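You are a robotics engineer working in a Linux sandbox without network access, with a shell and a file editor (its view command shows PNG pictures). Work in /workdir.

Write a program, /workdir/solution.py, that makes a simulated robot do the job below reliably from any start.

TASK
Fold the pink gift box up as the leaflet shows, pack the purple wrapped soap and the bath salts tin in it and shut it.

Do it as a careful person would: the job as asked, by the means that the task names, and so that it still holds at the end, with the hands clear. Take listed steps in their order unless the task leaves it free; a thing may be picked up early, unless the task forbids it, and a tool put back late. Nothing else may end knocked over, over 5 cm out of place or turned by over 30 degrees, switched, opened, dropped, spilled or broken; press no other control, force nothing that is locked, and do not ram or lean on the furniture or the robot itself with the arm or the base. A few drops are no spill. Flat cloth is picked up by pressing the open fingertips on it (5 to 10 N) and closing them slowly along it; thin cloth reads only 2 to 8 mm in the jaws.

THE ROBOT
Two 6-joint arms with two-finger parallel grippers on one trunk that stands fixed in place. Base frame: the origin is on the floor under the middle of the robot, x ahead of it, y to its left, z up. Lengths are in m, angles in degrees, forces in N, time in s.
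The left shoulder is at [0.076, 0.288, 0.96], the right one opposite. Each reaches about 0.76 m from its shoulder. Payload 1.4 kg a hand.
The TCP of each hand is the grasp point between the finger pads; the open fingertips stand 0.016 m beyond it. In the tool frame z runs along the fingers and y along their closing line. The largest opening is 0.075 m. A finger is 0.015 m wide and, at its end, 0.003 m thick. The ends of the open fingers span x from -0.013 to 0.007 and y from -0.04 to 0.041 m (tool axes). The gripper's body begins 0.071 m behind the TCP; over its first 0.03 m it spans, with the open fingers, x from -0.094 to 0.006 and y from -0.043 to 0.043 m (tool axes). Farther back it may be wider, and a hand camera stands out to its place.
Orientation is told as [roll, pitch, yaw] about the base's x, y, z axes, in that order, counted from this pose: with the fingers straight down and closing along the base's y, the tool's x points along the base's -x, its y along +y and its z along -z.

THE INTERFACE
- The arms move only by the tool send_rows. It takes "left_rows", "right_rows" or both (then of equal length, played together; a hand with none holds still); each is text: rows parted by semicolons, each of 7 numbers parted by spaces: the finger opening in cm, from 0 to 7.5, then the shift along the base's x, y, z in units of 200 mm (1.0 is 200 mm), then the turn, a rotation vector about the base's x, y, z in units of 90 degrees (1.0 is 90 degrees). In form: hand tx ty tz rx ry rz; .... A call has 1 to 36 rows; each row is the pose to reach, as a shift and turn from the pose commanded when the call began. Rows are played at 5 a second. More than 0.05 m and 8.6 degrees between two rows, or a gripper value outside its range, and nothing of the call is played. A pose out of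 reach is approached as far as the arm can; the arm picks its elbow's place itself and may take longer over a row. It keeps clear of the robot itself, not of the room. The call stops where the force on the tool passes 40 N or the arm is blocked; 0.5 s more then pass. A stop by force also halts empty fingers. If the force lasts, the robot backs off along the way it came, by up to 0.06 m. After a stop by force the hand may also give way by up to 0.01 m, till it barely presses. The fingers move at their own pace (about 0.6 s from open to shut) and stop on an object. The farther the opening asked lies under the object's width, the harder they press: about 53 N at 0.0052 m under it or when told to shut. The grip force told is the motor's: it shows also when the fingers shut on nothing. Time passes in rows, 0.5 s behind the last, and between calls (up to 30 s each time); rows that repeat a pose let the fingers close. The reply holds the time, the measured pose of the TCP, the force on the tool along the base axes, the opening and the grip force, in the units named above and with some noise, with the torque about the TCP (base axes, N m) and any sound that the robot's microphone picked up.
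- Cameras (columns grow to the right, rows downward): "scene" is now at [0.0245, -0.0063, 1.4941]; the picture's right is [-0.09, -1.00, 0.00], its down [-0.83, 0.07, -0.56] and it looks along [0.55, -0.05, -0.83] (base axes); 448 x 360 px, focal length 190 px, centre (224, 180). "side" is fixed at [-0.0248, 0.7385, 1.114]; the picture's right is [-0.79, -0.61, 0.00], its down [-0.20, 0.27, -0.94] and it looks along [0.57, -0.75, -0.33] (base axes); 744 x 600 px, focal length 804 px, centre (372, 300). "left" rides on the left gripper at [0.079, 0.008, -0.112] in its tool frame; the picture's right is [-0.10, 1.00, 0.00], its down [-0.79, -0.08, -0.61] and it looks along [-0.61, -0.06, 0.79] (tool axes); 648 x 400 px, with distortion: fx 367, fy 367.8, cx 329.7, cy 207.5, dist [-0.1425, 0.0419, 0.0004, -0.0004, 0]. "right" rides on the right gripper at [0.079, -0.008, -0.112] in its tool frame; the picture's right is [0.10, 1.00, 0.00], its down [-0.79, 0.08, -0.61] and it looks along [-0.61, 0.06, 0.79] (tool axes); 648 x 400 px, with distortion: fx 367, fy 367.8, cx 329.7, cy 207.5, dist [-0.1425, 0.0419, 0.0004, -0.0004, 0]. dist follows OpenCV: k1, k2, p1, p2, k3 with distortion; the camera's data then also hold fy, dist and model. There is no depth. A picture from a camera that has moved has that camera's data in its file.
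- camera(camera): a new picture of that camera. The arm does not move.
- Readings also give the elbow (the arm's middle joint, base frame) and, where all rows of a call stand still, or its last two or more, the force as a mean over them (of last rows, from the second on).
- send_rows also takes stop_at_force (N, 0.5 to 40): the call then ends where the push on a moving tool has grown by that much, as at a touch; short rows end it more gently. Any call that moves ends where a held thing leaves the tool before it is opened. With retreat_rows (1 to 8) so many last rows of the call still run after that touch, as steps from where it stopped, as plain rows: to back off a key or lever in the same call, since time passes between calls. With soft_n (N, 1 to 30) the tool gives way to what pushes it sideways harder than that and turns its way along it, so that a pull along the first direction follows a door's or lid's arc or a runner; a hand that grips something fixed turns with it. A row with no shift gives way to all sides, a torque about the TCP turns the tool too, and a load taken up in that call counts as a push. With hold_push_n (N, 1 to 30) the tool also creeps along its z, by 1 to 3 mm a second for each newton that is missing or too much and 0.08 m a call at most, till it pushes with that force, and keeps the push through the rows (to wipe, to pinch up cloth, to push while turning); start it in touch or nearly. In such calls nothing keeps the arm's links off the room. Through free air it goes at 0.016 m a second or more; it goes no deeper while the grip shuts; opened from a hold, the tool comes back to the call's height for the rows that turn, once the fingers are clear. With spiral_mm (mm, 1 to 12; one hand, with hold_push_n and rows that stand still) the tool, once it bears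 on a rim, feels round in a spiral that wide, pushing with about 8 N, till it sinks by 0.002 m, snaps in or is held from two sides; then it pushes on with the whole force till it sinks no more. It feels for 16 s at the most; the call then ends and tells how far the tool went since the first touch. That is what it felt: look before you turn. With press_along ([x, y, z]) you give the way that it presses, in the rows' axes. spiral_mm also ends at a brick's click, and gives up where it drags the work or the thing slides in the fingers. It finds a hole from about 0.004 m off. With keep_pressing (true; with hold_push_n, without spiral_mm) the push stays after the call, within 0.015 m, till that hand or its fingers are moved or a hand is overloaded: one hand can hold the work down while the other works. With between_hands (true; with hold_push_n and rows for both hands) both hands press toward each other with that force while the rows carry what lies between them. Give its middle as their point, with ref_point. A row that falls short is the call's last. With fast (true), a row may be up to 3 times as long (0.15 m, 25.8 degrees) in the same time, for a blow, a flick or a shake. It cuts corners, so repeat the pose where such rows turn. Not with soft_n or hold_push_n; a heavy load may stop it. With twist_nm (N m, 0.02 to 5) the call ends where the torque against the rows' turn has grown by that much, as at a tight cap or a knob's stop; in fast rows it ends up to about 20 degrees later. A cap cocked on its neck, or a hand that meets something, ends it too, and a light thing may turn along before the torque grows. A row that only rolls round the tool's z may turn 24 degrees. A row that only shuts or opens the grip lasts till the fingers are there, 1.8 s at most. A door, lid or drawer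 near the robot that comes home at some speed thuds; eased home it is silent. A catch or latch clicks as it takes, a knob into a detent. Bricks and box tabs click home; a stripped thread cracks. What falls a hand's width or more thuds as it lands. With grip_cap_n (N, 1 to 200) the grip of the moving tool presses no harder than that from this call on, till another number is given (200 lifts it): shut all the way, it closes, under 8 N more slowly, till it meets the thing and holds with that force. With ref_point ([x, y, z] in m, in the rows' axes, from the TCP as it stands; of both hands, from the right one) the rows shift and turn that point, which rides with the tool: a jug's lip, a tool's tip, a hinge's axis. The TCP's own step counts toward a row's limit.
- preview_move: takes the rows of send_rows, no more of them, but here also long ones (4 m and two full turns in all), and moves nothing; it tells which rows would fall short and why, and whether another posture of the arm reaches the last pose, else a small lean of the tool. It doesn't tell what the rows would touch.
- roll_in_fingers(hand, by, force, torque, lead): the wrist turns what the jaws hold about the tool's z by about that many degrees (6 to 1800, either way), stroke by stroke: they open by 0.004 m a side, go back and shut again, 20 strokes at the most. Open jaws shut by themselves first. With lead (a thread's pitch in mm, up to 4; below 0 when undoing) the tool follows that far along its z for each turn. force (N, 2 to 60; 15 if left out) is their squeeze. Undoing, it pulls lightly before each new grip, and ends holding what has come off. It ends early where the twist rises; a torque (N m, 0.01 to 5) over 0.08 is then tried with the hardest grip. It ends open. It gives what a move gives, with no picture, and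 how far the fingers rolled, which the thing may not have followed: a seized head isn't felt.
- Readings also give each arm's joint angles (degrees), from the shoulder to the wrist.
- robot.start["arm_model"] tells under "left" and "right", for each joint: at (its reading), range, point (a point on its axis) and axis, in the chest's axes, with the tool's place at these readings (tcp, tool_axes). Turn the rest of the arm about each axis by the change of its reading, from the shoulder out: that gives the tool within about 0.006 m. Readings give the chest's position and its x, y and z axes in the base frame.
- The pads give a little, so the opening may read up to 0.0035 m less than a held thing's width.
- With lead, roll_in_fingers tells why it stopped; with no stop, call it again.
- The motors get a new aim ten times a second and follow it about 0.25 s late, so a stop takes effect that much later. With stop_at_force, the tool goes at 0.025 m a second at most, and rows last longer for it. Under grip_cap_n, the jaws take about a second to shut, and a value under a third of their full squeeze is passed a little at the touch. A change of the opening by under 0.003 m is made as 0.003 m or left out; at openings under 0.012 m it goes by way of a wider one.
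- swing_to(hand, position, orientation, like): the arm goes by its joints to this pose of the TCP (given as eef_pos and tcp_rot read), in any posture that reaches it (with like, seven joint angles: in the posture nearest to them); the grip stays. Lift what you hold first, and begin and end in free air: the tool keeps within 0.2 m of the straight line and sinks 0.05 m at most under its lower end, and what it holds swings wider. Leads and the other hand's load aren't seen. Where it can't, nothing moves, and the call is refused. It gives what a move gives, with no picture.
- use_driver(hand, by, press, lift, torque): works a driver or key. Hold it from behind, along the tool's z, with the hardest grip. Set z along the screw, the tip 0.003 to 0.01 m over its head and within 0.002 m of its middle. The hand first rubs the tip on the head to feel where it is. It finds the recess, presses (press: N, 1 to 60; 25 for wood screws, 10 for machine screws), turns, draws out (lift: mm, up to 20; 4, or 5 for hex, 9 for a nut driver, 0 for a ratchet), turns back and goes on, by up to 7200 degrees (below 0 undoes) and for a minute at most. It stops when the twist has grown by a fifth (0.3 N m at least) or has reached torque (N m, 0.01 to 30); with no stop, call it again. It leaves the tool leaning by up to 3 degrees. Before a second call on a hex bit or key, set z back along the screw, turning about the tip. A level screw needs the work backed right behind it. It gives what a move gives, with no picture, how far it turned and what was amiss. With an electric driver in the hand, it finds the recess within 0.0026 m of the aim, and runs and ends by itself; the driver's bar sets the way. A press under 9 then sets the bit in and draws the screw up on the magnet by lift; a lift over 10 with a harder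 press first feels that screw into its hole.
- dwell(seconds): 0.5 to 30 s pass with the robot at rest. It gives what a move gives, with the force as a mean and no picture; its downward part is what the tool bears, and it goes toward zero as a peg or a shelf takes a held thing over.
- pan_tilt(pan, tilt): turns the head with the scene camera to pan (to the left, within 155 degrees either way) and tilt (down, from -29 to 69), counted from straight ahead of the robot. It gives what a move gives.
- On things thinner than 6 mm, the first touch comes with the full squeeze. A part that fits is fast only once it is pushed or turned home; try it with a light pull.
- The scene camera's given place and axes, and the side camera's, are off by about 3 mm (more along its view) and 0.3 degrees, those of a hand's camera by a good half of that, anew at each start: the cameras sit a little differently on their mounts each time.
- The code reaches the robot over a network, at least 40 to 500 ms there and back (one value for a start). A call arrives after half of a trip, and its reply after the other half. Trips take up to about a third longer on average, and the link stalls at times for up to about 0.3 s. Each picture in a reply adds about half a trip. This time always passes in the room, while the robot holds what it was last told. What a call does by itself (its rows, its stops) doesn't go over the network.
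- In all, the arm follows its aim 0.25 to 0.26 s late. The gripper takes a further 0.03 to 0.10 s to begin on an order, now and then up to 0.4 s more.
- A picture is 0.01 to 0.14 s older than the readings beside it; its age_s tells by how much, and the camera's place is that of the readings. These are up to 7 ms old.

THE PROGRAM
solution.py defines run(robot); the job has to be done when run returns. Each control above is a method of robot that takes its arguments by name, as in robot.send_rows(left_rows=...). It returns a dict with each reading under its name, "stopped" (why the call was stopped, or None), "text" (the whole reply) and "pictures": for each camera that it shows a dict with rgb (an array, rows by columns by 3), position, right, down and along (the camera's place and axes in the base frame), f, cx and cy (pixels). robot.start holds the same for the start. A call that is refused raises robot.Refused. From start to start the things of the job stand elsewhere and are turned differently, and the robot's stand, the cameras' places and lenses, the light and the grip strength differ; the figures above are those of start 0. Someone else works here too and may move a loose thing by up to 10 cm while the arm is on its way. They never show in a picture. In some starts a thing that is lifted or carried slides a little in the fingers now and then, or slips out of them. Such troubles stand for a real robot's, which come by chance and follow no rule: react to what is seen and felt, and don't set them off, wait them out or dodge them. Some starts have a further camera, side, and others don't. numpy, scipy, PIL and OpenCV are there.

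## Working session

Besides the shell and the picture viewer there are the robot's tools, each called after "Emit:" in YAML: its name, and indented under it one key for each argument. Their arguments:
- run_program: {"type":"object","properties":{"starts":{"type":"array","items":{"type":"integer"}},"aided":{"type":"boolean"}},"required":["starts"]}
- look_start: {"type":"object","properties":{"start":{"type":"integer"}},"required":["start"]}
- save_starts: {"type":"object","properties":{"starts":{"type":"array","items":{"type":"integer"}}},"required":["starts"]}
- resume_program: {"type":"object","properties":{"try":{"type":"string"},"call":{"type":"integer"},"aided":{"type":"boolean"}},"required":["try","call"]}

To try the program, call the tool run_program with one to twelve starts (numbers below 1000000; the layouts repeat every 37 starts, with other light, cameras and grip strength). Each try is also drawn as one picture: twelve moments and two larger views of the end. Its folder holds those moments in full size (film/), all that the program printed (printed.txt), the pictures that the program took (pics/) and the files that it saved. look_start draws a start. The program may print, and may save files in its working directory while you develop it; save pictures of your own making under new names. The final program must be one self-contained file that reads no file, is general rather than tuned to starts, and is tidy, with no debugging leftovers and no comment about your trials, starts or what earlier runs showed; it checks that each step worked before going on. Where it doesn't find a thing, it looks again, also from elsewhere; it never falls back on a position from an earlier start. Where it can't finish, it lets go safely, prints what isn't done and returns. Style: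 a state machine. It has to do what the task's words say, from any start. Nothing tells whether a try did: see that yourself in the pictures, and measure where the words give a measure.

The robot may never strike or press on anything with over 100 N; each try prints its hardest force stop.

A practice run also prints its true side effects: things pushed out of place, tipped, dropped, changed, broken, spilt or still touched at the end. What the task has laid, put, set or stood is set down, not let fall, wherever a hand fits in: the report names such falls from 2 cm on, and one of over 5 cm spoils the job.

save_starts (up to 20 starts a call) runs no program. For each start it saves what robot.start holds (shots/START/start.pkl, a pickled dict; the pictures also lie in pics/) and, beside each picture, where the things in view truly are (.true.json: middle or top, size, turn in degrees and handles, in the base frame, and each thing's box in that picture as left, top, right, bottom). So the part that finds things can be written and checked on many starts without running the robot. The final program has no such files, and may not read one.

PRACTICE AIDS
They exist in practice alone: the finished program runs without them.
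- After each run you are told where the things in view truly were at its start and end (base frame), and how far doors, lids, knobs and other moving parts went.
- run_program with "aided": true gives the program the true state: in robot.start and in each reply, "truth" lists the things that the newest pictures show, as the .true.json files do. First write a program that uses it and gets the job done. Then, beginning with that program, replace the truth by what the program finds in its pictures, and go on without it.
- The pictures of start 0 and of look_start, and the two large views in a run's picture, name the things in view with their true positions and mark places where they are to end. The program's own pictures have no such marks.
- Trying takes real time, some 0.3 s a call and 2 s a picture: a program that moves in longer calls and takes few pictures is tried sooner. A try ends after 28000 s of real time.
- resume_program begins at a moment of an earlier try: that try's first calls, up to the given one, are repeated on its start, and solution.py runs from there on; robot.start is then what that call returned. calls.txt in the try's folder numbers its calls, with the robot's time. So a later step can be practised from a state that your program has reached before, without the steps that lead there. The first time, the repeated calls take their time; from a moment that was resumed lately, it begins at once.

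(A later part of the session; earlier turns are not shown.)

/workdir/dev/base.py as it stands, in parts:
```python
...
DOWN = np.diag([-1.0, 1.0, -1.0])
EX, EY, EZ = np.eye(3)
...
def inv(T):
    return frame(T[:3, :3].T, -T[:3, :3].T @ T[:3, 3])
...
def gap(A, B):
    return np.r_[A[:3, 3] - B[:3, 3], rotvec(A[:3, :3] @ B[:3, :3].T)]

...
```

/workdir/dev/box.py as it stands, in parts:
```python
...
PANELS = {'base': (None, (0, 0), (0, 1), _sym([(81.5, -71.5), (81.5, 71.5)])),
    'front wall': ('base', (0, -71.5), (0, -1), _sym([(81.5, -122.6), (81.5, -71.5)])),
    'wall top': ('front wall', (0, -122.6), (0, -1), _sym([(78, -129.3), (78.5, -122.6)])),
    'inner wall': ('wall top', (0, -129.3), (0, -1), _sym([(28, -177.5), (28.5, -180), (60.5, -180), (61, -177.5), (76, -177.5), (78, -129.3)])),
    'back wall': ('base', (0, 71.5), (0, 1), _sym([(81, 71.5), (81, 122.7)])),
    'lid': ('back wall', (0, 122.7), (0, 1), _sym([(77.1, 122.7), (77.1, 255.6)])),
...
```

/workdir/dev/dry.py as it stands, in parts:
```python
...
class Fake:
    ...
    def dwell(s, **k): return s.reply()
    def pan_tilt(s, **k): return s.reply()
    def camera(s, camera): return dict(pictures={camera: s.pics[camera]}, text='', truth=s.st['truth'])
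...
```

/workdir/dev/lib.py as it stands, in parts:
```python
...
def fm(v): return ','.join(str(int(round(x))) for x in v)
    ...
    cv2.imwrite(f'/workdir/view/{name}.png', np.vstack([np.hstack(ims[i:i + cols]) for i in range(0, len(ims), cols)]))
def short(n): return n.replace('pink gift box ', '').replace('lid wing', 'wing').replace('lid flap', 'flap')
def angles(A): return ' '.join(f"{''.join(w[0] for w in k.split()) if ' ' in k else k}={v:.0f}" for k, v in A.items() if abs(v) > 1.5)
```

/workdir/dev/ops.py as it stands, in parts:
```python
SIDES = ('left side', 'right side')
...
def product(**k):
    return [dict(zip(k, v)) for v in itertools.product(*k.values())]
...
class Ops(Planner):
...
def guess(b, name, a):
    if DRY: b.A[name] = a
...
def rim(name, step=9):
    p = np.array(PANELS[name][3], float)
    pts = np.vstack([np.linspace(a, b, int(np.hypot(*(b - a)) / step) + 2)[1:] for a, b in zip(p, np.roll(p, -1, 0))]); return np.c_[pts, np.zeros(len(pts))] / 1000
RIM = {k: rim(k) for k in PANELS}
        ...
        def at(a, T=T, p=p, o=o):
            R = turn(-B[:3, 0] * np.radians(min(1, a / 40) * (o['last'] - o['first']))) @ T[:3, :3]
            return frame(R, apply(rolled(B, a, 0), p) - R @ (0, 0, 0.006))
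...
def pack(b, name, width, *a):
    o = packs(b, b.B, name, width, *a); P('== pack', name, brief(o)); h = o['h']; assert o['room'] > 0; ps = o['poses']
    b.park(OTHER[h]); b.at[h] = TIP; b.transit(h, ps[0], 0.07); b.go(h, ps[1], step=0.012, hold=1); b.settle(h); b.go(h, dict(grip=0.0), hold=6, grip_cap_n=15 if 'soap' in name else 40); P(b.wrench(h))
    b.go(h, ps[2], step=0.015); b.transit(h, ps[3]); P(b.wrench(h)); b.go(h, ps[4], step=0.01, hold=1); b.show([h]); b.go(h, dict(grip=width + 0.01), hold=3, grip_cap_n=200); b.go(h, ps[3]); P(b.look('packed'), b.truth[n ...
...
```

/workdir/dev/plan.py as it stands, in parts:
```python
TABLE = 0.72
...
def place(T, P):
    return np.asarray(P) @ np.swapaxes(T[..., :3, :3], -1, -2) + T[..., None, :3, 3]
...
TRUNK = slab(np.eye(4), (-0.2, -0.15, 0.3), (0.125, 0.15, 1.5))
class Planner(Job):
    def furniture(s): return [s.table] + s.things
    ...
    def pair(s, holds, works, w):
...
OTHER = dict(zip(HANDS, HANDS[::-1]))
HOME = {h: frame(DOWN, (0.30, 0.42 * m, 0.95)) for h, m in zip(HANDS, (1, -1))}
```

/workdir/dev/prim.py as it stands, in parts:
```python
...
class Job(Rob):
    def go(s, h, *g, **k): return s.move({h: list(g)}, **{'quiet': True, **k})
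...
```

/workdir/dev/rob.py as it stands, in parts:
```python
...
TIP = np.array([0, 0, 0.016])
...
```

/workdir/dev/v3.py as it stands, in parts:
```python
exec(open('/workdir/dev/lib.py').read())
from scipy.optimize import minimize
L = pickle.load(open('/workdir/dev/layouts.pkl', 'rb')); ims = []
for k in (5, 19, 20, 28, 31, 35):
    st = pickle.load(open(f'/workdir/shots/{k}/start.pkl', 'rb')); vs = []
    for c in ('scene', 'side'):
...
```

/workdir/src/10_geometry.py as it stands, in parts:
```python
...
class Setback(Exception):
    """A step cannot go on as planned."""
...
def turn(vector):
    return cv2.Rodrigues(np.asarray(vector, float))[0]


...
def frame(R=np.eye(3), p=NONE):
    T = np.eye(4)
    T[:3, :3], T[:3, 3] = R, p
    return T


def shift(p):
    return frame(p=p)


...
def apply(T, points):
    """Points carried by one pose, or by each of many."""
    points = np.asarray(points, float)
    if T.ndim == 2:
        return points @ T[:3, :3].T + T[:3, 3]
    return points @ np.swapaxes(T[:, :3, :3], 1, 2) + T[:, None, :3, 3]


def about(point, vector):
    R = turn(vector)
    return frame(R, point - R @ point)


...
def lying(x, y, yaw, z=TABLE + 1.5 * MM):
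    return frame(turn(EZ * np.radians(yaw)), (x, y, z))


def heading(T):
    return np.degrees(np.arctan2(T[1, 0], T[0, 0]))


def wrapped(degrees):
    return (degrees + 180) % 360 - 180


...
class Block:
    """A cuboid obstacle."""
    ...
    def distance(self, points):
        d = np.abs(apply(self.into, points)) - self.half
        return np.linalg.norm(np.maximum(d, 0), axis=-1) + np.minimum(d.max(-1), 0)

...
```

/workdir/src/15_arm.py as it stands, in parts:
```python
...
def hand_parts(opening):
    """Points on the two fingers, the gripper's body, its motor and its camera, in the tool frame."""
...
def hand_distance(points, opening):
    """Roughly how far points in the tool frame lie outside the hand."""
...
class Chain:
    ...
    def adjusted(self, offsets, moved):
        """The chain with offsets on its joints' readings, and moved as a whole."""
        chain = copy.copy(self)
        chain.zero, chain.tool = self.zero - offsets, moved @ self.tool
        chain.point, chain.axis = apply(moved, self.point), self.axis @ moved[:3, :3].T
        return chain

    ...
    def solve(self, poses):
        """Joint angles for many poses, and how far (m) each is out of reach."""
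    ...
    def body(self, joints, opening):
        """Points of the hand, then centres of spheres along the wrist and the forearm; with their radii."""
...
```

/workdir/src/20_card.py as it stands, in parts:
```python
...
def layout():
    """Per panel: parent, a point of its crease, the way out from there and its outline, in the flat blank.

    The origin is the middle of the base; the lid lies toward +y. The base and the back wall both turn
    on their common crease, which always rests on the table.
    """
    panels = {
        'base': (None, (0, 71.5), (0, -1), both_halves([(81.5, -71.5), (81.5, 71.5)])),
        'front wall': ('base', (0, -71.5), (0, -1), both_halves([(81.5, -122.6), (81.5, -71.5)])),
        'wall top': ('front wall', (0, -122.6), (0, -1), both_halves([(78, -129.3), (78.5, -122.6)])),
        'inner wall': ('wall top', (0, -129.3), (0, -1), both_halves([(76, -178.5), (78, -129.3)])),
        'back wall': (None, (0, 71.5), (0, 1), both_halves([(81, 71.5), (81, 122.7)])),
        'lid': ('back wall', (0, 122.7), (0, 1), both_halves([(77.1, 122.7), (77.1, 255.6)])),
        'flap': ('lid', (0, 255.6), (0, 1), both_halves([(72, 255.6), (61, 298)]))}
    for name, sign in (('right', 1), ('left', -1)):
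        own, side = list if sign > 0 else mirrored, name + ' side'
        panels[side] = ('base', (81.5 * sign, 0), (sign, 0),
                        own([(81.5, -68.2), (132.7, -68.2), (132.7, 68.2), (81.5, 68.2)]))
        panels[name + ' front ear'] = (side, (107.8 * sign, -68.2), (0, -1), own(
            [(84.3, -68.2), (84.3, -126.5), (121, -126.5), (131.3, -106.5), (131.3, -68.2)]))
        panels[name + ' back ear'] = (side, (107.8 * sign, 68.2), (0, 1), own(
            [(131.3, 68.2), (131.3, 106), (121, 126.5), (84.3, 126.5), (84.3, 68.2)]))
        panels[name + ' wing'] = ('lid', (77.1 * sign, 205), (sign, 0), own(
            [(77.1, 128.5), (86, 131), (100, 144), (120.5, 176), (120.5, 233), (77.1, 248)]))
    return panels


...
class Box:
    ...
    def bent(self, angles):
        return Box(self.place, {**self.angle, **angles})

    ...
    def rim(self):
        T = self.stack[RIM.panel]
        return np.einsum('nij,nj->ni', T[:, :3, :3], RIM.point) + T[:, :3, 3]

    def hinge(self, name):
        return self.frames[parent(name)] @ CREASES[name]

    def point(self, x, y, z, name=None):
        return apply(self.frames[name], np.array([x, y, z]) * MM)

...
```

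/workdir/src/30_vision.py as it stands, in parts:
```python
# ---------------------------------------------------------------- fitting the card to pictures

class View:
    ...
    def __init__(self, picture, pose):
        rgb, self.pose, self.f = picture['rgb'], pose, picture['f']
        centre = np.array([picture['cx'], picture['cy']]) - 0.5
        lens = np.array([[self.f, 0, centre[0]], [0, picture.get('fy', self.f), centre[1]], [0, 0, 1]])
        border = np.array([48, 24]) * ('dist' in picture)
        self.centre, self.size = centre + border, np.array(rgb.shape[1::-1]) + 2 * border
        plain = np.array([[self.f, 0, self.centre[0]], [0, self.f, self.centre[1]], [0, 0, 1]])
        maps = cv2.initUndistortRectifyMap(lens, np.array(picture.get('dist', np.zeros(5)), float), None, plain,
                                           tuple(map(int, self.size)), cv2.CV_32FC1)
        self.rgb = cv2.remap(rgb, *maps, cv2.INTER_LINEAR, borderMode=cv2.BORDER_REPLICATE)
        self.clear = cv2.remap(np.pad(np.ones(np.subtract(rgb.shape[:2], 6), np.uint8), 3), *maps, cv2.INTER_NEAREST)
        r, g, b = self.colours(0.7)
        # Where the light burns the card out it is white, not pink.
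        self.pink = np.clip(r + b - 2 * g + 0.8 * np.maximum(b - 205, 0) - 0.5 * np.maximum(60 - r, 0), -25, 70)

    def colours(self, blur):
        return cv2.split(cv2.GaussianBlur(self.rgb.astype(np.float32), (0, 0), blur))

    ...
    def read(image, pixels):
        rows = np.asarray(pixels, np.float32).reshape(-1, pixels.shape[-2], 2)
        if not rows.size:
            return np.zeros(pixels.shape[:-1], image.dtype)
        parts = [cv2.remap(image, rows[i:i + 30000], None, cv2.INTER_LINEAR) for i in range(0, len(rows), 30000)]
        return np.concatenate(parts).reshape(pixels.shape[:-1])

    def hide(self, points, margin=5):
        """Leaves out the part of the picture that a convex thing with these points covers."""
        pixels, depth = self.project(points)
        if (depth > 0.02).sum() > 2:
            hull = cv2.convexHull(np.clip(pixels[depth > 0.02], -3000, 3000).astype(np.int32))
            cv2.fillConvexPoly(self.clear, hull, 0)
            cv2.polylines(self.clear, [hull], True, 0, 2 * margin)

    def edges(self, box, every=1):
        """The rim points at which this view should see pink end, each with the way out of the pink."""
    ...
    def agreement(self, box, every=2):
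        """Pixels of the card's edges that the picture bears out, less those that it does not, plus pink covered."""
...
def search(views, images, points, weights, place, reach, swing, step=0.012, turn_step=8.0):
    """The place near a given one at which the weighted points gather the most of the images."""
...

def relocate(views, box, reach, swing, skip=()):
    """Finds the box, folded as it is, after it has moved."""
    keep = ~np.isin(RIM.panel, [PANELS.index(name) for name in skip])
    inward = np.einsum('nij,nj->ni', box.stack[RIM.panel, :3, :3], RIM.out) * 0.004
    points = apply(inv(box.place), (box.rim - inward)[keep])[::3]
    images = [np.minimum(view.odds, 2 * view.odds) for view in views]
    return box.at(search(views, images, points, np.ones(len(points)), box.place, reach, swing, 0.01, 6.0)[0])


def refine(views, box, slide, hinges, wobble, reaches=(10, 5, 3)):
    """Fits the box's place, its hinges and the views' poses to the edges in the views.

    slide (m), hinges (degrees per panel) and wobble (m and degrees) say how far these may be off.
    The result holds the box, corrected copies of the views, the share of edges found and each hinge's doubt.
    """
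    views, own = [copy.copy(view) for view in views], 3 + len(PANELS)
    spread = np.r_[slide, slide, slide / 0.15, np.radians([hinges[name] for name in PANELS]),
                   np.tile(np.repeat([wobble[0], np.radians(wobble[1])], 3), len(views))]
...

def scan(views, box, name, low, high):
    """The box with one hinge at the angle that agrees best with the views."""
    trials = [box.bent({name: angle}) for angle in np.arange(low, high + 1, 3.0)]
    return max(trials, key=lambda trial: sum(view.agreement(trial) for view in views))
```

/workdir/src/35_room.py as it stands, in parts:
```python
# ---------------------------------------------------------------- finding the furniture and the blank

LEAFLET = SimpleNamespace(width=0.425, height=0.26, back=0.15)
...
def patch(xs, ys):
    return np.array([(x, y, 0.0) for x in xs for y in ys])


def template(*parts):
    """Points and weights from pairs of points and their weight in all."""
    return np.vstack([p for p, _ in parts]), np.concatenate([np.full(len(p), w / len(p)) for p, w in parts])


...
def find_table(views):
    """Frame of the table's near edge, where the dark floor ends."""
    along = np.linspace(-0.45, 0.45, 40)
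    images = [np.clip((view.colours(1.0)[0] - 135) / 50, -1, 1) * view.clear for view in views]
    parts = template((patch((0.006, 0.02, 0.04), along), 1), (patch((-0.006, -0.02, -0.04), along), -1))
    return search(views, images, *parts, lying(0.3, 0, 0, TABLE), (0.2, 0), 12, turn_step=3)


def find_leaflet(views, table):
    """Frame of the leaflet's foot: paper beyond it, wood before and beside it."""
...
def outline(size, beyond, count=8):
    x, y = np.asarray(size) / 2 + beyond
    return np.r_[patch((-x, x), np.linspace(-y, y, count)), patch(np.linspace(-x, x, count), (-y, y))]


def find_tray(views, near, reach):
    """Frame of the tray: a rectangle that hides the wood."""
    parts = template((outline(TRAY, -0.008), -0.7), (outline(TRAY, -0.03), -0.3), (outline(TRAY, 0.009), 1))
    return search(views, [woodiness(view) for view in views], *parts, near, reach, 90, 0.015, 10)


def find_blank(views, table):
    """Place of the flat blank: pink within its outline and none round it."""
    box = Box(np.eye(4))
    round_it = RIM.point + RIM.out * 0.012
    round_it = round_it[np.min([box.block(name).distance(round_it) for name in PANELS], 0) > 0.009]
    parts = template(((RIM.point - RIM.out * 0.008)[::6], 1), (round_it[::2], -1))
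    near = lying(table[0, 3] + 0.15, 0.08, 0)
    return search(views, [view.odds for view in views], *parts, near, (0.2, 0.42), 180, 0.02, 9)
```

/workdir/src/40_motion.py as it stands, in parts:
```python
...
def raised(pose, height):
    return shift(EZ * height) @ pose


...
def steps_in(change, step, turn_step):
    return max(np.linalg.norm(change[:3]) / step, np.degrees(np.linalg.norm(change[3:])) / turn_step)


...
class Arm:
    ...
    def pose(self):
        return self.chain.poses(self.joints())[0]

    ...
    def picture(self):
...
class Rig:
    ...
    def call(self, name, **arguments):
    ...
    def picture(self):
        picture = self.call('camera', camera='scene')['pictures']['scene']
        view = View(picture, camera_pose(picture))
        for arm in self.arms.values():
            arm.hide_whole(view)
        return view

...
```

View /workdir/view/a.png

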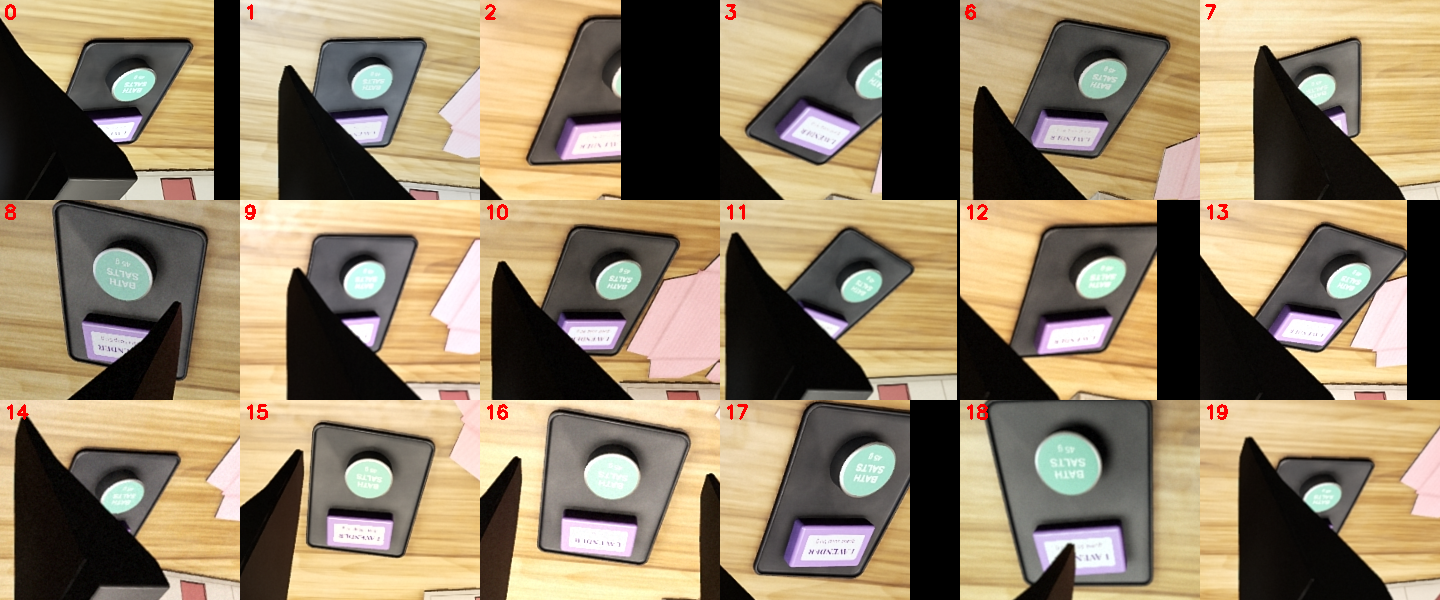

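```bash
cd /workdir; cat > src/50_planner.py <<'E'
# ---------------------------------------------------------------- planning
# "Room" is a clearance on a common scale: 1 where it is ample, 0 where none is left.

def shortfall(room):
    """What it costs to have only this much room."""
    return np.where(room > 0, np.maximum(1 - room, 0) ** 2 + 0.03 * np.maximum(2.5 - room, 0), np.inf)


def card_room(box, poses, opening, touch=(), skip=()):
    """Per pose, the room between the hand and the card. The fingertips may meet the panels in touch."""
    def need(z, touched):
        return np.where(touched, np.interp(z, (-0.06, -0.015, 0), (0.005, -0.002, -0.008)), np.interp(z, (-0.06, 0), (0.007, 0.002)))

    keep, touched = (np.isin(RIM.panel, [PANELS.index(name) for name in names]) for names in (set(PANELS) - set(skip), touch))
    local = (box.rim[keep] - poses[:, None, :3, 3]) @ poses[:, :3, :3]
    spare = (hand_distance(local, opening) - HALF_CARD * MM - need(local[..., 2], touched[keep])).min(1)
    hand = np.vstack(hand_parts(round(opening, 3)))
    points = apply(poses, hand)
    for name in {'base', 'back wall', 'lid', 'front wall', *SIDES} - set(skip):
        spare = np.minimum(spare, (box.block(name).distance(points) - need(hand[:, 2], name in touch)).min(1))
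    return spare / 0.006


class Ways:
    """The ways in which a hand might do its part, cheapest first.

    trace gives an option's tool poses, one for each of boxes. It also sets the option's cost, and its support
    if it presses on a point that must have the table under it.
    """

    def __init__(self, options, trace, boxes, opening, touch=(), skip=(), ignore=()):
        poses, room = np.array([trace(option) for option in options]), np.full(len(options), 9.0)
        for k, box in enumerate(boxes):
            left = room > 0
            if box and left.any():
                room[left] = np.minimum(room[left], card_room(box, poses[left, k], opening, touch, skip))
        cost = shortfall(room) + [option.cost for option in options]
        order = np.argsort(cost)[:np.isfinite(cost).sum()]
        self.options, self.poses, self.cost = [options[i] for i in order], poses[order], cost[order]
        self.opening, self.ignore = opening, ignore
        self.support = np.reshape([getattr(option, 'support', 2 * EX) for option in self.options], (-1, 3))


class Shape:
    """An arm in one posture, as an obstacle to the other."""

    def __init__(self, arm, joints, opening):
        (points,), radii = arm.chain.body(joints, round(opening, 3))
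        self.hand, self.centres, self.radii = cKDTree(points[radii == 0]), points[radii > 0], radii[radii > 0]

    def room(self, arm, joints, opening):
        points, radii = arm.chain.body(joints, round(opening, 3))
        to_arm = (np.linalg.norm(points[:, :, None] - self.centres, axis=-1) - self.radii).min(-1)
        return ((np.minimum(self.hand.query(points, distance_upper_bound=0.15)[0], to_arm) - radii).min(1) - 0.014) / 0.02


class Planner:
    """Knows the furniture. Picks the ways to work, the places for the box and the paths through free air."""
    CORE = patch((-0.04, 0.04), (-0.03, 0.085))

    def __init__(self, rig, table, leaflet, tray):
        self.arms, self.random = rig.arms, np.random.default_rng(0)
        self.edge, self.table = table, Block(table, (0, -2, -0.06), (2, 2, 0))
        slope = leaflet @ frame(turn(EY * np.arctan2(LEAFLET.back, LEAFLET.height)))
        self.things = {'leaflet': Block(slope, (0, -LEAFLET.width / 2, -0.1),
                                        (0.2, LEAFLET.width / 2, np.hypot(LEAFLET.back, LEAFLET.height))),
                       'tray': Block(tray, (*-TRAY / 2, 0), (*TRAY / 2, 0.026))}

    def inland(self, points):
        return apply(inv(self.edge), points)[..., 0]

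    def clearance(self, arm, joints, opening, touching=True, ignore=()):
        """Per posture, the room between an arm and the robot and the furniture. Touching fingers may meet the table."""
        points, radii = arm.chain.body(joints, round(opening, 3))
        fingers = np.r_[np.vstack(hand_parts(round(opening, 3)))[:, 2] > -0.045, np.zeros((radii > 0).sum(), bool)]
        from_column = np.linalg.norm(points[:, :-6, :2] - arm.chain.point[0, :2], axis=-1) - radii[:-6]
        rooms = [(from_column - 0.1) / 0.03, (self.table.distance(points) - radii - 0.003 + fingers * touching) / 0.012]
        rooms += [(block.distance(points) - radii - 0.005) / 0.02
                  for block in (TRUNK, SHELF, *(self.things[name] for name in self.things if name not in ignore))]
        return np.min([room.min(1) for room in rooms], 0)

    def picks(self, ways, arm, moved):
        """The best of the ways for one arm, were the box moved by this much."""
        if not ways.options:
            return []
        poses = moved @ ways.poses
        joints, ease = (v.reshape(*poses.shape[:2], -1) for v in arm.chain.ease(poses.reshape(-1, 4, 4)))
        smooth = np.abs(np.diff(joints, axis=1)).max((1, 2), initial=0) < 1.8
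        room = np.where(smooth & (self.inland(apply(moved, ways.support)) > 0.008), ease.min((1, 2)), -1)
        order = np.argsort(ways.cost + shortfall(room))[:min((room > 0).sum(), 24)]
        if not len(order):
            return []
        clear = self.clearance(arm, joints[order].reshape(-1, 6), ways.opening, True, ways.ignore).reshape(len(order), -1)
        cost = ways.cost[order] + shortfall(np.minimum(room[order], clear.min(1)))
        return [SimpleNamespace(**{**vars(ways.options[i]), 'cost': c}, arm=arm, poses=poses[i], joints=joints[i])
                for c, i in sorted(zip(cost, order)) if np.isfinite(c)]

    def best(self, roles, moved=np.eye(4), bound=np.inf):
        """Cost and picks for a worker alone, or for a worker and a holder that keep clear of each other."""
        best = bound, None
        for hand, arm in self.arms.items():
            workers = self.picks(roles[0], arm, moved)
            if not workers or workers[0].cost >= best[0]:
                continue
            if len(roles) == 1:
                best = workers[0].cost, workers[:1]
                continue
            for holder in self.picks(roles[1], self.arms[OTHER[hand]], moved):
                rivals = [worker for worker in workers[:10] if worker.cost + holder.cost < best[0]]
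                if rivals:
                    room = Shape(holder.arm, holder.joints[-1], roles[1].opening).room(
                        arm, np.concatenate([worker.joints for worker in rivals]), roles[0].opening)
                    cost = shortfall(room.reshape(len(rivals), -1).min(1)) + [holder.cost + worker.cost for worker in rivals]
                    if cost.min() < best[0]:
                        best = cost.min(), [rivals[cost.argmin()], holder]
        return best if best[1] else (np.inf, None)

    def stations(self, box):
        """A grid of moves of the box, the cell that leaves it be, and how much room it has in each cell."""
        x, y, yaw = *box.place[:2, 3], heading(box.place)
        dx, dy = np.arange(-10, 11) * 0.03, np.arange(-14, 15) * 0.04
        dx = dx[(dx == 0) | (np.abs(self.inland(box.place[:3, 3]) + dx - 0.14) < 0.13)]
        dy = dy[(dy == 0) | (np.abs(y + dy - 0.08) < 0.28)]
        moves = np.array([[[lying(x + a, y + b, yaw + c) @ inv(box.place) for c in range(0, 360, 15)] for b in dy] for a in dx])
        here, flat = (np.abs(dx).argmin(), np.abs(dy).argmin(), 0), moves.reshape(-1, 4, 4)
        points = apply(flat, box.rim[::2])
        room = np.min([block.distance(points).min(1) for block in (SHELF, *self.things.values())], 0) / 0.02 - 0.3
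        room = np.minimum(room, self.inland(apply(flat @ box.place, self.CORE)).min(1) / 0.01).reshape(moves.shape[:3])
        return moves, here, np.where(room >= min(room[here], 0), np.maximum(room, 0.05), -1)

    def carries(self, grips, moves, here, fit):
        """Per cell, the cost of getting the box there; and a function that gives the first leg of that way."""
        cells, links = np.arange(fit.size).reshape(fit.shape), []
        free, holds = np.flatnonzero(fit > 0), list(itertools.product(self.arms.values(), range(len(grips.options))))
        steps = [d for d in itertools.product((-1, 0, 1), repeat=3) if d > (0, 0, 0)]
        nearby = [np.roll(np.pad(cells, [(1, 1), (1, 1), (0, 0)], constant_values=-1), d, (0, 1, 2))[1:-1, 1:-1].ravel() for d in steps]
        for n, (arm, i) in enumerate(holds, 1):
            joints, room, moved = np.zeros((fit.size + 1, 6)), np.full(fit.size + 1, -1.0), moves.reshape(-1, 4, 4)[free]
            joints[free], room[free] = arm.chain.ease(moved @ grips.poses[i, -1])
            room[free] = np.where(self.inland(apply(moved, grips.support[i:i + 1]))[:, 0] > 0.01, room[free], -1)
            near = np.flatnonzero(room > 0.3)
            if len(near):
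                room[near] = np.minimum(room[near], self.clearance(arm, joints[near], grips.opening))
            near = np.flatnonzero(room > 0.3)
            links.append((near, near + n * fit.size, 0.06 + (grips.cost[i] + shortfall(room[near])) / 6))
            for d, others in zip(steps, nearby):
                a = near[(room[others[near]] > 0.3) & (np.abs(joints[near] - joints[others[near]]).max(1) < 0.6)]
                tight = shortfall(np.minimum(fit.flat[a], fit.flat[others[a]]))
                links.append((a + n * fit.size, others[a] + n * fit.size, 0.006 * np.linalg.norm(d) + 0.1 * tight))
        size = fit.size * (len(holds) + 1)
        starts, ends, lengths = map(np.concatenate, zip(*links or [(free[:0],) * 3]))
        cost, before = dijkstra(coo_matrix((lengths, (starts, ends)), (size, size)), False, cells[here], True)

        def first_leg(cell):
            nodes = [cell]
            while before[nodes[0]] >= 0:
                nodes.insert(0, before[nodes[0]])
            leg = list(itertools.takewhile(lambda node: node >= fit.size, nodes[1:]))
            arm, i = holds[leg[0] // fit.size - 1]
            return SimpleNamespace(**vars(grips.options[i]), arm=arm, moves=[moves.reshape(-1, 4, 4)[node % fit.size] for node in leg])

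        return cost[:fit.size], first_leg

    def station(self, box, plans, grips, bound):
        """The first leg toward a place where the plans, with the way there, cost less than bound; or None."""
        moves, here, fit = self.stations(box)
        way_there, first_leg = self.carries(grips, moves, here, fit)
        way_there = np.where(way_there > 0, way_there + 0.3 * shortfall(fit.ravel()), np.inf)
        floor, best = [sum(ways.cost.min(initial=9) for ways in roles) + 0.05 for roles in plans], None
        for cell in np.argsort(way_there):
            total = way_there[cell] + sum(floor)
            if total + 0.15 >= bound:
                break
            for roles, least in zip(plans, floor):
                if total < bound:
                    total += self.best(roles, moves.reshape(-1, 4, 4)[cell], bound - total + least)[0] - least
            if total < bound:
                bound, best = total, cell
        return None if best is None else first_leg(best)

    def free_room(self, arm, joints, opening, box):
        """Per posture, the room of an arm that should touch nothing."""
        poses, other = arm.chain.poses(joints), self.arms[OTHER[arm.hand]]
        solved, room = arm.chain.ease(poses)
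        room = np.where(np.abs(solved - joints).max(1) < 0.01, room + 0.5, -1)
        return np.min([room, self.clearance(arm, joints, opening, False), card_room(box, poses, opening) / 2.5,
                       Shape(other, other.goal, other.opening).room(arm, joints, opening)], 0)

    def path(self, arm, pose, opening, box):
        """Postures along a way through free air to a pose."""
        start, (end, home) = arm.goal, arm.chain.solve([pose, HOME[arm.hand]])[0]

        def routes():
            yield ()
            for a, b in ((0.04, 0.04), (0.08, 0.08), (0.02, 0.1), (0.1, 0.02), (0.14, 0.14)):
                yield arm.chain.solve([raised(arm.aim(), a), raised(pose, b)])[0]
            for _ in range(120):
                via = start + np.sort(self.random.random(2))[:, None] * (end - start)
                via[:, :5] += (home - via)[:, :5] * self.random.uniform(0, 0.8)
                yield via + self.random.normal((0, -0.15, -0.1, 0, 0, 0), 0.15, (2, 6))

        need, best = min(1, self.free_room(arm, np.array([start, end]), opening, box).min() - 0.05), (-np.inf, None)
        for via in routes():
            path = np.concatenate([np.linspace(a, b, int(np.abs(b - a) @ [10, 10, 10, 5, 5, 4]) + 3)[1:]
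                                   for a, b in zip([start, *via], [*via, end])])
            best = max(best, (self.free_room(arm, path, opening, box).min(), path), key=lambda pair: pair[0])
            if best[0] >= need:
                break
        if best[0] < min(need - 0.4, 0):
            raise Setback(f'no clear way for the {arm.hand} arm')
        return best[1]
E
```

```text
(no output)
```

```bash
cd /workdir; python3 - <<'E'
p='/workdir/src/30_vision.py'; s=open(p).read()
s=s.replace("""        self.pink = np.clip(r + b - 2 * g + 0.8 * np.maximum(b - 205, 0) - 0.5 * np.maximum(60 - r, 0), -25, 70)
""","""        white, dark, purple = np.maximum(b - 205, 0), np.maximum(60 - r, 0), np.maximum(b - r - 20, 0)
        self.pink = np.clip(r + b - 2 * g + 0.8 * white - 0.5 * dark - 6 * purple, -25, 70)
""")
a=s.index("def refine("); b=s.index("def scan(")
s=s[:a]+'''OWN = 3 + len(PANELS)


def sensitivity(view, box, e):
    """How far each edge point moves across its edge (pixels) with the box's place, its hinges and the view's pose."""
    H = np.array([box.hinge(name) for name in PANELS])
    slope = np.c_[e.across * view.f, -np.sum(e.across * (e.pixel - view.centre), 1)] / e.depth[:, None] @ view.pose[:3, :3].T
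    moments = np.cross(e.point[:, None] - H[:, :3, 3], slope[:, None])
    return np.c_[slope[:, :2], np.cross(e.point - box.place[:3, 3], slope)[:, 2],
                 -np.einsum('nki,ki->nk', moments, H[:, :3, 1]) * CARRIES[e.panel],
                 -slope, -np.cross(e.point - view.pose[:3, 3], slope)]


def spreads(slide, hinges, wobble, views=1):
    return np.r_[slide, slide, slide / 0.15, np.radians([hinges[name] for name in PANELS]),
                 np.tile(np.repeat([wobble[0], np.radians(wobble[1])], 3), views)]


def foreseen(view, box, wobble):
    """The information that a view would give on the box's place and hinges, and its number of edge points."""
    J = sensitivity(view, box, view.edges(box, 2))
    N = J.T @ J + np.diag(spreads(np.inf, dict.fromkeys(PANELS, np.inf), wobble) ** -2.0)
    return N[:OWN, :OWN] - N[:OWN, OWN:] @ np.linalg.solve(N[OWN:, OWN:], N[OWN:, :OWN]), 2 * len(J)


def refine(views, box, slide, hinges, wobble, reaches=(14, 8, 5, 3)):
    """Fits the box's place, its hinges and the views' poses to the edges in the views.

    slide (m), hinges (degrees per panel) and wobble (m and degrees) say how far these may be off. The result
    holds the box, corrected copies of the views, how many edge points were found and which panels were not.
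    """
    views, spread = [copy.copy(view) for view in views], spreads(slide, hinges, wobble, len(views))
    prior, total = np.diag(spread ** -2.0), np.zeros(len(spread))
    for reach in reaches:
        rows, drops, panels = [], [], []
        for v, view in enumerate(views):
            e = view.edges(box)
            offsets, drop = view.steps(e, reach)
            J = np.zeros((len(drop), len(spread)))
            J[:, np.r_[:OWN, OWN + 6 * v:OWN + 6 * v + 6]] = sensitivity(view, box, e)
            rows.append(J), drops.append(drop), panels.append(e.panel)
        J, drop, panels, step = np.vstack(rows), np.vstack(drops), np.concatenate(panels), np.zeros(len(spread))
        peak = np.pad((drop[:, 1:-1] >= drop[:, :-2]) & (drop[:, 1:-1] > drop[:, 2:]), ((0, 0), (1, 1)))
        strength, each = peak * np.clip(drop / 25 - 0.25, 0, 1), np.arange(len(drop))
        for window in np.geomspace(reach, max(0.8, reach / 4), 6):
            match = strength / (1 + ((offsets - (J @ step)[:, None]) / window) ** 2) ** 2
            j = np.clip(match.argmax(1), 1, len(offsets) - 2)
            a, b, c = (drop[each, j + d] for d in (-1, 0, 1))
            target = offsets[j] + 0.5 * np.clip(0.5 * (a - c) / np.minimum(a - 2 * b + c, -1e-6), -1, 1)
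            weighted = J.T * match[each, j] / (1.5 * window) ** 2
            normal = weighted @ J + prior
            step = np.linalg.solve(normal, weighted @ target - prior @ total)
        total += step
        box = Box(lying(*box.place[:2, 3] + step[:2], heading(box.place) + np.degrees(step[2])),
                  {name: box.angle[name] + d for name, d in zip(PANELS, np.degrees(step[3:OWN]))})
        for view, d in zip(views, step[OWN:].reshape(-1, 6)):
            view.pose = shift(d[:3]) @ about(view.pose[:3, 3], d[3:]) @ view.pose
    found, covariance = (strength[each, j] > 0.2) & (np.abs(target - J @ step) < 1.5), np.linalg.inv(normal)
    hits, tries = np.bincount(panels, found, len(PANELS)), np.bincount(panels, minlength=len(PANELS))
    return SimpleNamespace(box=box, views=views, count=found.sum(), expected=len(found), covariance=covariance,
                           share=found.sum() / max(len(found), 1), score=sum(view.agreement(box) for view in views),
                           doubt=dict(zip(PANELS, np.degrees(np.sqrt(np.diag(covariance)[3:OWN])))),
                           missed=[name for name, hit, n in zip(PANELS, hits, tries) if hit < 0.45 * n - 3])


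'''+s[b:]
open(p,'w').write(s)
p='/workdir/src/35_room.py'; s=open(p).read()
a=s.index("def find_blank(")
s=s[:a].replace("furniture and the blank","furniture, the box and the gifts")+'''def leaflet_corners(leaflet):
    return apply(leaflet, [(t * LEAFLET.back, y * LEAFLET.width / 2, t * LEAFLET.height) for t in (0, 1) for y in (-1, 1)])


def find_box(view, box, table):
    """Fits the box, folded as it is, to the scene camera's view of the whole table."""
    starts = [relocate([view], box.at(lying(table[0, 3] + 0.15, 0.1, yaw)), (0.2, 0.42), 45, (0.02, 9)) for yaw in range(0, 360, 90)]
    fits = [refine([view], start, 0.01, dict.fromkeys(PANELS, 0.1), (1e-5, 1e-3), (4, 3, 2)) for start in starts]
    return max(fits, key=lambda fit: fit.score)


def ring(radius, count=16):
    return np.array([(p.real, p.imag, 0) for p in radius * way(np.arange(count) * 360 / count)])


class Gift:
    """A thing to pack. tint tells its colour from all others, and marks is the pattern of that colour on its top."""

    def __init__(self, name, size, force, tint, marks):
        self.name, self.size, self.force, self.tint, self.marks = name, np.array(size), force, tint, marks
        self.round = size[0] == size[1]
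        self.place = None

    def find(self, views, near, reach):
        """The frame of its top, if the views show it."""
        images = [np.clip(self.tint(*view.colours(1.2)), -1, 1) * view.clear for view in views]
        near = lying(*near[:2], 0, TABLE + 0.003 + self.size[2])
        place, score = search(views, images, *self.marks, near, reach, 0 if self.round else 90, 0.008, 10)
        return place if score > 0.45 else None

    def block(self):
        return Block(self.place, -self.size * [0.5, 0.5, 1], self.size * [0.5, 0.5, 0])


def gifts():
    soap = np.array([0.084, 0.052])
    return [Gift('purple wrapped soap', (*soap, 0.02), 15, lambda r, g, b: (np.minimum(b - g, 2 * (b - r) + 15) - 22) / 10,
                 template((outline(soap, -0.003), 1), (outline(soap, 0.022), -0.3), (outline(soap, -0.017), -0.3))),
            Gift('bath salts tin', (0.056, 0.056, 0.021), 40, lambda r, g, b: (g - r - 13) / 8,
                 template((ring(0.023), 1), (ring(0.017), 0.3), (ring(0.031), -1)))]
'''
open(p,'w').write(s)
p='/workdir/src/30_vision.py'; s=open(p).read()
s=s.replace("def relocate(views, box, reach, swing, skip=()):","def relocate(views, box, reach, swing, steps=(0.01, 6), skip=()):").replace("box.place, reach, swing, 0.01, 6.0)[0])","box.place, reach, swing, *steps)[0])")
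s=s.replace("[keep])[::3]","[keep])[::4]")
open(p,'w').write(s)
E
cat > dev/v4.py <<'E'
exec(open('/workdir/dev/lib.py').read())
L = pickle.load(open('/workdir/dev/layouts.pkl', 'rb'))
class R:
    Refused = KeyError
    def __init__(s, st): s.start = st
    def camera(s, camera): return dict(pictures=s.start['pictures'], text='')
for k in range(37):
    st = pickle.load(open(f'/workdir/shots/{k}/start.pkl', 'rb')); rig = Rig(R(st)); v = rig.picture(); T = L[k]['truth']
    t0 = time.time(); v.hide(leaflet_corners(L[k]['leaflet']), 1); f = find_box(v, Box(np.eye(4)), L[k]['table']); t = T['pink gift box']
    line = f'{k} {fm((f.box.place[:2, 3] - t["centre"][:2]) * 1000)} {wrapped(heading(f.box.place) - t["yaw"]):.0f} sh {f.share:.2f} n {f.count} sc {f.score:.0f} {time.time() - t0:.1f}s |'
    for g in gifts():
        t = T.get(g.name)
        for view in (v, rig.arms['right'].picture()):
            p = g.find([view], np.array([0.5, -0.2]), 0.25)
            line += ' -' if p is None else ' ?' if t is None else f' {fm((p[:2, 3] - t["centre"][:2]) * 1000)}' + ('' if g.round else f'/{(heading(p) - t["yaw"] + 90) % 180 - 90:.0f}')
        line += ' |'
    print(line)
E
python3 dev/v4.py
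```

```text
0 -3,1 1 sh 0.93 n 210 sc 247 0.4s | - -1,-8/9 | 3,1 1,-3 |
1 -2,3 1 sh 0.96 n 238 sc 392 0.3s | - 7,-6/-1 | 3,-2 9,-2 |
2 2,1 -0 sh 0.92 n 201 sc 349 0.3s | - - | 2,1 - |
3 -10,-7 0 sh 0.93 n 209 sc 400 0.3s | - 30,3/-5 | -5,-6 32,12 |
4 -3,6 1 sh 0.59 n 136 sc 223 0.3s | - - | - - |
5 6,-5 -1 sh 0.95 n 240 sc 347 0.3s | - - | 7,-6 -15,-17 |
6 3,1 0 sh 0.93 n 220 sc 408 0.3s | - 3,-11/-7 | 6,-5 11,6 |
7 2,-5 2 sh 0.73 n 159 sc 162 0.3s | - - | - -27,-1 |
8 -1,1 -0 sh 0.96 n 231 sc 437 0.3s | - -15,-8/-2 | - -11,-14 |
9 1,-7 0 sh 0.95 n 198 sc 241 0.3s | - - | 0,-9 11,-12 |
10 -4,2 0 sh 0.96 n 223 sc 241 0.3s | - -18,4/1 | -2,3 -16,3 |
11 -11,-1 1 sh 0.95 n 233 sc 240 0.3s | - - | -5,-1 -12,-8 |
12 -6,-3 0 sh 0.97 n 258 sc 366 0.3s | - 21,-17/-4 | 0,-5 22,-7 |
13 2,0 0 sh 0.96 n 219 sc 300 0.3s | - -5,3/-2 | 6,-5 0,9 |
14 -1,5 -0 sh 0.90 n 272 sc 508 0.3s | - - | 2,0 1,-26 |
15 0,3 -1 sh 0.95 n 296 sc 407 0.3s | - -3,9/3 | - 1,6 |
16 -3,3 -0 sh 0.90 n 225 sc 327 0.3s | - - | - -11,1 |
17 0,6 0 sh 0.97 n 206 sc 288 0.3s | - 20,-3/-0 | 3,3 14,-6 |
18 -1,0 1 sh 0.96 n 227 sc 353 0.3s | - 1,-2/1 | 3,-3 1,-7 |
19 2,6 1 sh 0.81 n 229 sc 376 0.3s | - - | 10,-3 -23,-4 |
20 -4,-5 -1 sh 0.96 n 301 sc 354 0.3s | - - | -2,-5 - |
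21 2,6 0 sh 0.95 n 303 sc 412 0.3s | - - | - -4,-3 |
22 -2,11 1 sh 0.94 n 281 sc 556 0.3s | 1,8/-1 - | 4,5 - |
23 -1,-9 -1 sh 0.98 n 186 sc 270 0.3s | -4,-7/-1 -3,-27/-2 | -1,-6 2,-17 |
24 -5,5 1 sh 0.95 n 233 sc 279 0.3s | - 1,1/1 | -3,4 0,3 |
25 6,1 0 sh 0.93 n 197 sc 341 0.3s | - - | 5,-1 -22,6 |
26 -2,-1 -0 sh 0.89 n 169 sc 232 0.3s | - - | - 0,1 |
27 1,-1 -0 sh 0.94 n 209 sc 302 0.3s | - - | - 11,-9 |
28 3,3 -0 sh 0.85 n 254 sc 425 0.3s | - - | - - |
29 -9,20 -0 sh 0.47 n 96 sc 168 0.3s | - - | - -5,2 |
30 2,3 1 sh 0.97 n 224 sc 245 0.3s | - - | 8,1 -12,-18 |
31 -2,-4 -1 sh 0.95 n 282 sc 593 0.3s | - -4,-4/6 | -2,-6 -5,-13 |
32 -8,0 0 sh 0.94 n 233 sc 242 0.3s | - - | -1,-1 -1,0 |
33 1,0 1 sh 0.96 n 236 sc 292 0.3s | - - | 5,-3 -1,-4 |
34 4,0 -1 sh 0.93 n 277 sc 336 0.3s | - 26,-24/-2 | - 31,-9 |
35 0,-7 -0 sh 0.95 n 304 sc 477 0.3s | - - | -2,-8 -21,23 |
36 2,-4 0 sh 0.96 n 243 sc 385 0.3s | 3,-6/-2 -17,-16/1 | 4,-7 -9,-9 |
```

```bash
cd /workdir; cat > src/60_bench.py <<'E'
# ---------------------------------------------------------------- keeping track of the box

WOBBLE = 0.002, 0.5
RANGES = {name: (-6, 120) for name in PANELS}


def convincing(fit):
    return fit.count > 50 and fit.share > 0.6 and not fit.missed


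class Bench:
    """The workplace: the arms, the furniture, the box as it was last seen, and the looking that keeps them known."""

    def __init__(self, rig):
        self.rig, self.arms, self.planner = rig, rig.arms, None
        self.box, self.gifts = Box(np.eye(4)), gifts()
        # Hinges that rest on the table or are locked, and the ranges of those that were moved since the last look.
        self.fixed, self.unsure, self.guesses = dict(self.box.angle), {}, []
        self.random = np.random.default_rng(0)

    def survey(self, pan):
        """Finds the furniture and the box with the head's camera."""
        self.rig.call('pan_tilt', pan=pan, tilt=57)
        view = self.rig.picture()
        table, sure = find_table([view])
        leaflet, sure_too = find_leaflet([view], table)
        view.hide(leaflet_corners(leaflet), 1)
        tray, _ = find_tray([view], table @ shift((0.18, -0.1, 0)), (0.18, 0.45))
        fit = max((find_box(view, box, table) for box in [self.box, *self.guesses]), key=lambda fit: fit.score)
        if min(sure, sure_too) < 0.4 or fit.count < 40 or fit.share < 0.4:
            raise Setback('the table, the leaflet or the box is not to be seen')
        self.planner, self.box = Planner(self.rig, table, leaflet, tray), self.box.at(fit.box.place)

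    def travel(self, arm, pose, opening=None):
        """Takes an arm through free air to a pose."""
        arm.chain, arm.contact = arm.calibrated or arm.chain, TIP
        opening = arm.opening if opening is None else opening
        path = self.planner.path(arm, pose, max(opening, arm.opening), self.box)
        arm.go(*(Key(pose, opening, NONE) for pose in arm.chain.poses(path)), step=0.04, turn_step=7.5, grip_cap_n=200)
        if arm.adrift and self.planner.free_room(arm, arm.goal[None], opening, self.box)[0] > 0.8:
            arm.swing(pose)

    def park(self, *arms):
        for arm in arms:
            if steps_in(gap(arm.aim(), HOME[arm.hand]), 0.03, 10) > 1:
                self.travel(arm, HOME[arm.hand])

    def other(self, arm):
        return self.arms[OTHER[arm.hand]]

    def hinges(self, free=3.0):
        """How far each hinge may be from the angle that it is believed to have."""
        return {name: 8.0 if name in self.unsure else 0.7 if name in self.fixed else free for name in PANELS}

    def expect(self, angles, *guesses, low=-30, high=30):
        """Notes the angles that hinges should have after a step, and others that they may have if it failed."""
        for name, angle in angles.items():
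            self.fixed.pop(name, None)
            self.unsure[name] = max(min(angle + low, self.box.angle[name] - 6), -6), angle + high
        self.box, self.guesses = self.box.bent(angles), [self.box.bent(guess) for guess in guesses]

    def approach(self, arm, pose, opening):
        """Brings a hand near the card, makes sure that the card is still there, and corrects the arm by what it sees."""
        self.travel(arm, pose, opening)
        self.glance(arm)

    def glance(self, arm):
        view = arm.picture()
        fit = refine([view], self.box, 0.0015, self.hinges(1.5), WOBBLE)
        if fit.expected > 40 and fit.share < 0.45:
            raise Setback('the box is not as it was')
        arm.chain = arm.chain.adjusted(0, fit.views[0].pose @ inv(view.pose))
        self.box = fit.box.bent(self.fixed)

    def viewpoints(self, arm, target, near=0.17, far=0.32, count=40):
        """Postures in free air from which the arm's camera sees a point, and the views from them."""
        draw, n = self.random.uniform, 30 * count
        lean = np.radians(draw(0, 45, n)) * way(draw(0, 360, n))
        R = (Rotation.from_rotvec(np.c_[lean.real, lean.imag, np.zeros(n)]) * Rotation.from_rotvec(draw(0, 2 * np.pi, (n, 1)) * EZ)).as_matrix() @ DOWN
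        spot = apply(arm.lens, np.c_[draw(-0.35, 0.35, n), draw(-0.35, -0.05, n), np.ones(n)] * draw(near, far, (n, 1)))
        poses = np.tile(np.eye(4), (n, 1, 1))
        poses[:, :3, :3], poses[:, :3, 3] = R, target - np.einsum('nij,nj->ni', R, spot)
        joints, ease = arm.chain.ease(poses)
        joints = joints[(ease > 0.5) & (poses[:, 2, 3] > TABLE + 0.09)][:3 * count]
        if len(joints):
            joints = joints[self.planner.free_room(arm, joints, 0.075, self.box) > 1.2][:count]
        return [self.view_from(arm, posture) for posture in joints]

    @staticmethod
    def view_from(arm, joints):
        view = copy.copy(arm.sight)
        view.arm, view.joints, view.pose = arm, joints, arm.chain.poses(joints)[0] @ arm.lens
        view.distance = np.abs(joints - arm.goal) @ [1, 1, 1, 0.5, 0.5, 0.3]
        return view

    def take(self, plan):
        """Takes the picture that a planned view stands for."""
        if plan.distance > 0.01:
            self.travel(plan.arm, plan.arm.chain.poses(plan.joints)[0], 0.0)
        return plan.arm.picture()

    def calibrate(self, arm):
        """Fits the offsets of an arm's joints, its place and its camera's mount to pictures of the box."""
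        self.park(self.other(arm))
        seen, tried, values = [], [], np.zeros(18)
        for _ in range(14):
            target = self.box.rim[self.random.integers(len(RIM.point))] * 0.4 + self.box.rim.mean(0) * 0.6
            plans = self.viewpoints(arm, target, *((0.17, 0.32) if seen else (0.27, 0.38)))
            if not plans:
                continue
            plan = max(plans, key=lambda view: min(len(view.edges(self.box, 3).depth), 45 if seen else 999) / 30 - 0.15 * view.distance
                       + min((np.linalg.norm((view.joints - joints) * [2, 2, 2, 1, 1, 0.5]) for joints in tried), default=0))
            tried.append(plan.joints)
            fit = self.register(self.take(plan), 0.03 if len(seen) > 1 else 0.07)
            if fit.count > 50 and fit.share > 0.65:
                seen.append(fit)
                values, misfits = fit_arm(arm, seen, values, self.box.place[:3, 3])
                if np.sum(misfits < 3) >= 8:
                    arm.calibrated = arm.chain
                    return
        arm.chain, arm.lens = arm.nominal, arm.mount
        raise Setback(f'the {arm.hand} arm could not be calibrated')

    def register(self, view, reach):
        """Fits the pose of a view that may be far off to the box."""
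        found = copy.copy(view)
        found.pose = self.box.place @ inv(relocate([view], self.box, reach, 12).place) @ view.pose
        fits = [refine([start], self.box, 1e-5, self.hinges(1.0), (0.02, 4), (30, 20, 12, 8, 5, 3)) for start in (view, found)]
        return max(fits, key=lambda fit: fit.score)

    def look(self):
        """Takes pictures, each from where it tells the most, till the box is known again."""
        arms, views, known = [arm for arm in self.arms.values() if arm.calibrated], [], 0
        for arm in arms:
            arm.chain = arm.calibrated
        wanted = np.r_[np.repeat([0.001, 0.001, 0.007], 1), np.radians([1.5 if name in self.unsure else 4 for name in PANELS])]
        prior = np.diag(spreads(0.02, self.hinges(), WOBBLE)[:OWN] ** -2.0)
        for attempt in range(6):
            moved = np.isin(RIM.panel, [PANELS.index(name) for name in self.unsure or PANELS])
            plans = [self.view_from(arm, arm.goal) for arm in arms if not views]
            plans += [view for arm in arms for view in self.viewpoints(arm, self.box.rim[moved].mean(0) * 0.6 + self.box.rim.mean(0) * 0.4, count=20)]
            if not plans:
                continue
            gains = [foreseen(view, self.box, WOBBLE) for view in plans]
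            doubts = [np.sqrt(np.diag(np.linalg.inv(prior + known + gain))) for gain, _ in gains]
            worth = [np.log(min(count, 130) + 1) - np.log(np.maximum(doubt / wanted, 1)).sum() - 0.12 * view.distance - 0.3 * (view.distance > 0.01)
                     for view, doubt, (_, count) in zip(plans, doubts, gains)]
            views = views[-3:] + [self.take(plans[np.argmax(worth)])]
            known = known * 0.7 + gains[np.argmax(worth)][0]
            fit = self.explain(views)
            if fit.count > 50 and fit.share > 0.6:
                self.box = fit.box.bent({name: angle for name, angle in self.fixed.items() if abs(fit.box.angle[name] - angle) < 12})
                if (convincing(fit) or attempt > 2) and (max((fit.doubt[name] for name in self.unsure), default=0) < 2.5 or attempt > 1):
                    self.fixed = {name: angle for name, angle in self.fixed.items() if self.box.angle[name] == angle}
                    self.unsure, self.guesses = {}, []
                    return
        raise Setback('the box is lost')

    def explain(self, views):
        """The state of the box that agrees best with the views."""
        def polished(box, slide=0.005):
            return refine(views, box, slide, self.hinges(), WOBBLE)

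        def scanned(fit, ranges):
            box = fit.box
            for name in PANELS:
                if name in ranges:
                    box = scan(fit.views, box, name, *ranges[name])
            return max(fit, polished(box), key=lambda fit: fit.score)

        best, moving = None, set().union(*map(family, self.unsure)) if len(self.unsure) < 3 else ()
        for reach, swing in ((0, 0), (0.03, 12), (0.13, 45)):
            for box in [self.box, *(guess.at(self.box.place) for guess in self.guesses)]:
                fit = scanned(polished(relocate(views, box, reach, swing, skip=moving) if reach else box), self.unsure)
                best = fit if best is None or fit.score > best.score else best
            if best.missed and best.share > 0.5:
                best = scanned(best, {name: RANGES[name] for name in best.missed if name not in ('base', 'wall top')})
            if convincing(best):
                break
        return best


def fit_arm(arm, fits, values, centre):
    """Sets the arm's calibration by the fitted poses of its views; gives the values and each view's misfit."""
    def use(x):
        arm.chain = arm.nominal.adjusted(x[:6], shift(x[12:15]) @ about(centre, x[15:]))
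        arm.lens = frame(turn(x[9:12]), x[6:9]) @ arm.mount

    def misfits(x):
        use(x)
        return np.einsum('nij,nj->ni', weights, [gap(fit.views[0].pose, pose) for fit, pose in zip(fits, arm.chain.poses(joints) @ arm.lens)])

    joints, prior = np.array([fit.views[0].joints for fit in fits]), np.repeat([0.05, 0.05, 0.002, 0.005, 0.012, 0.015], 3)
    unmodelled = np.diag(np.repeat([0.0008, 0.003], 3) ** 2)
    weights = np.array([np.linalg.inv(np.linalg.cholesky(fit.covariance[OWN:, OWN:] + unmodelled)) for fit in fits])
    values = least_squares(lambda x: np.r_[misfits(x).ravel(), x / prior], values, loss='soft_l1', f_scale=2, x_scale=prior).x
    return values, np.sqrt(np.mean(misfits(values) ** 2, 1))
E
```

```text
(no output)
```

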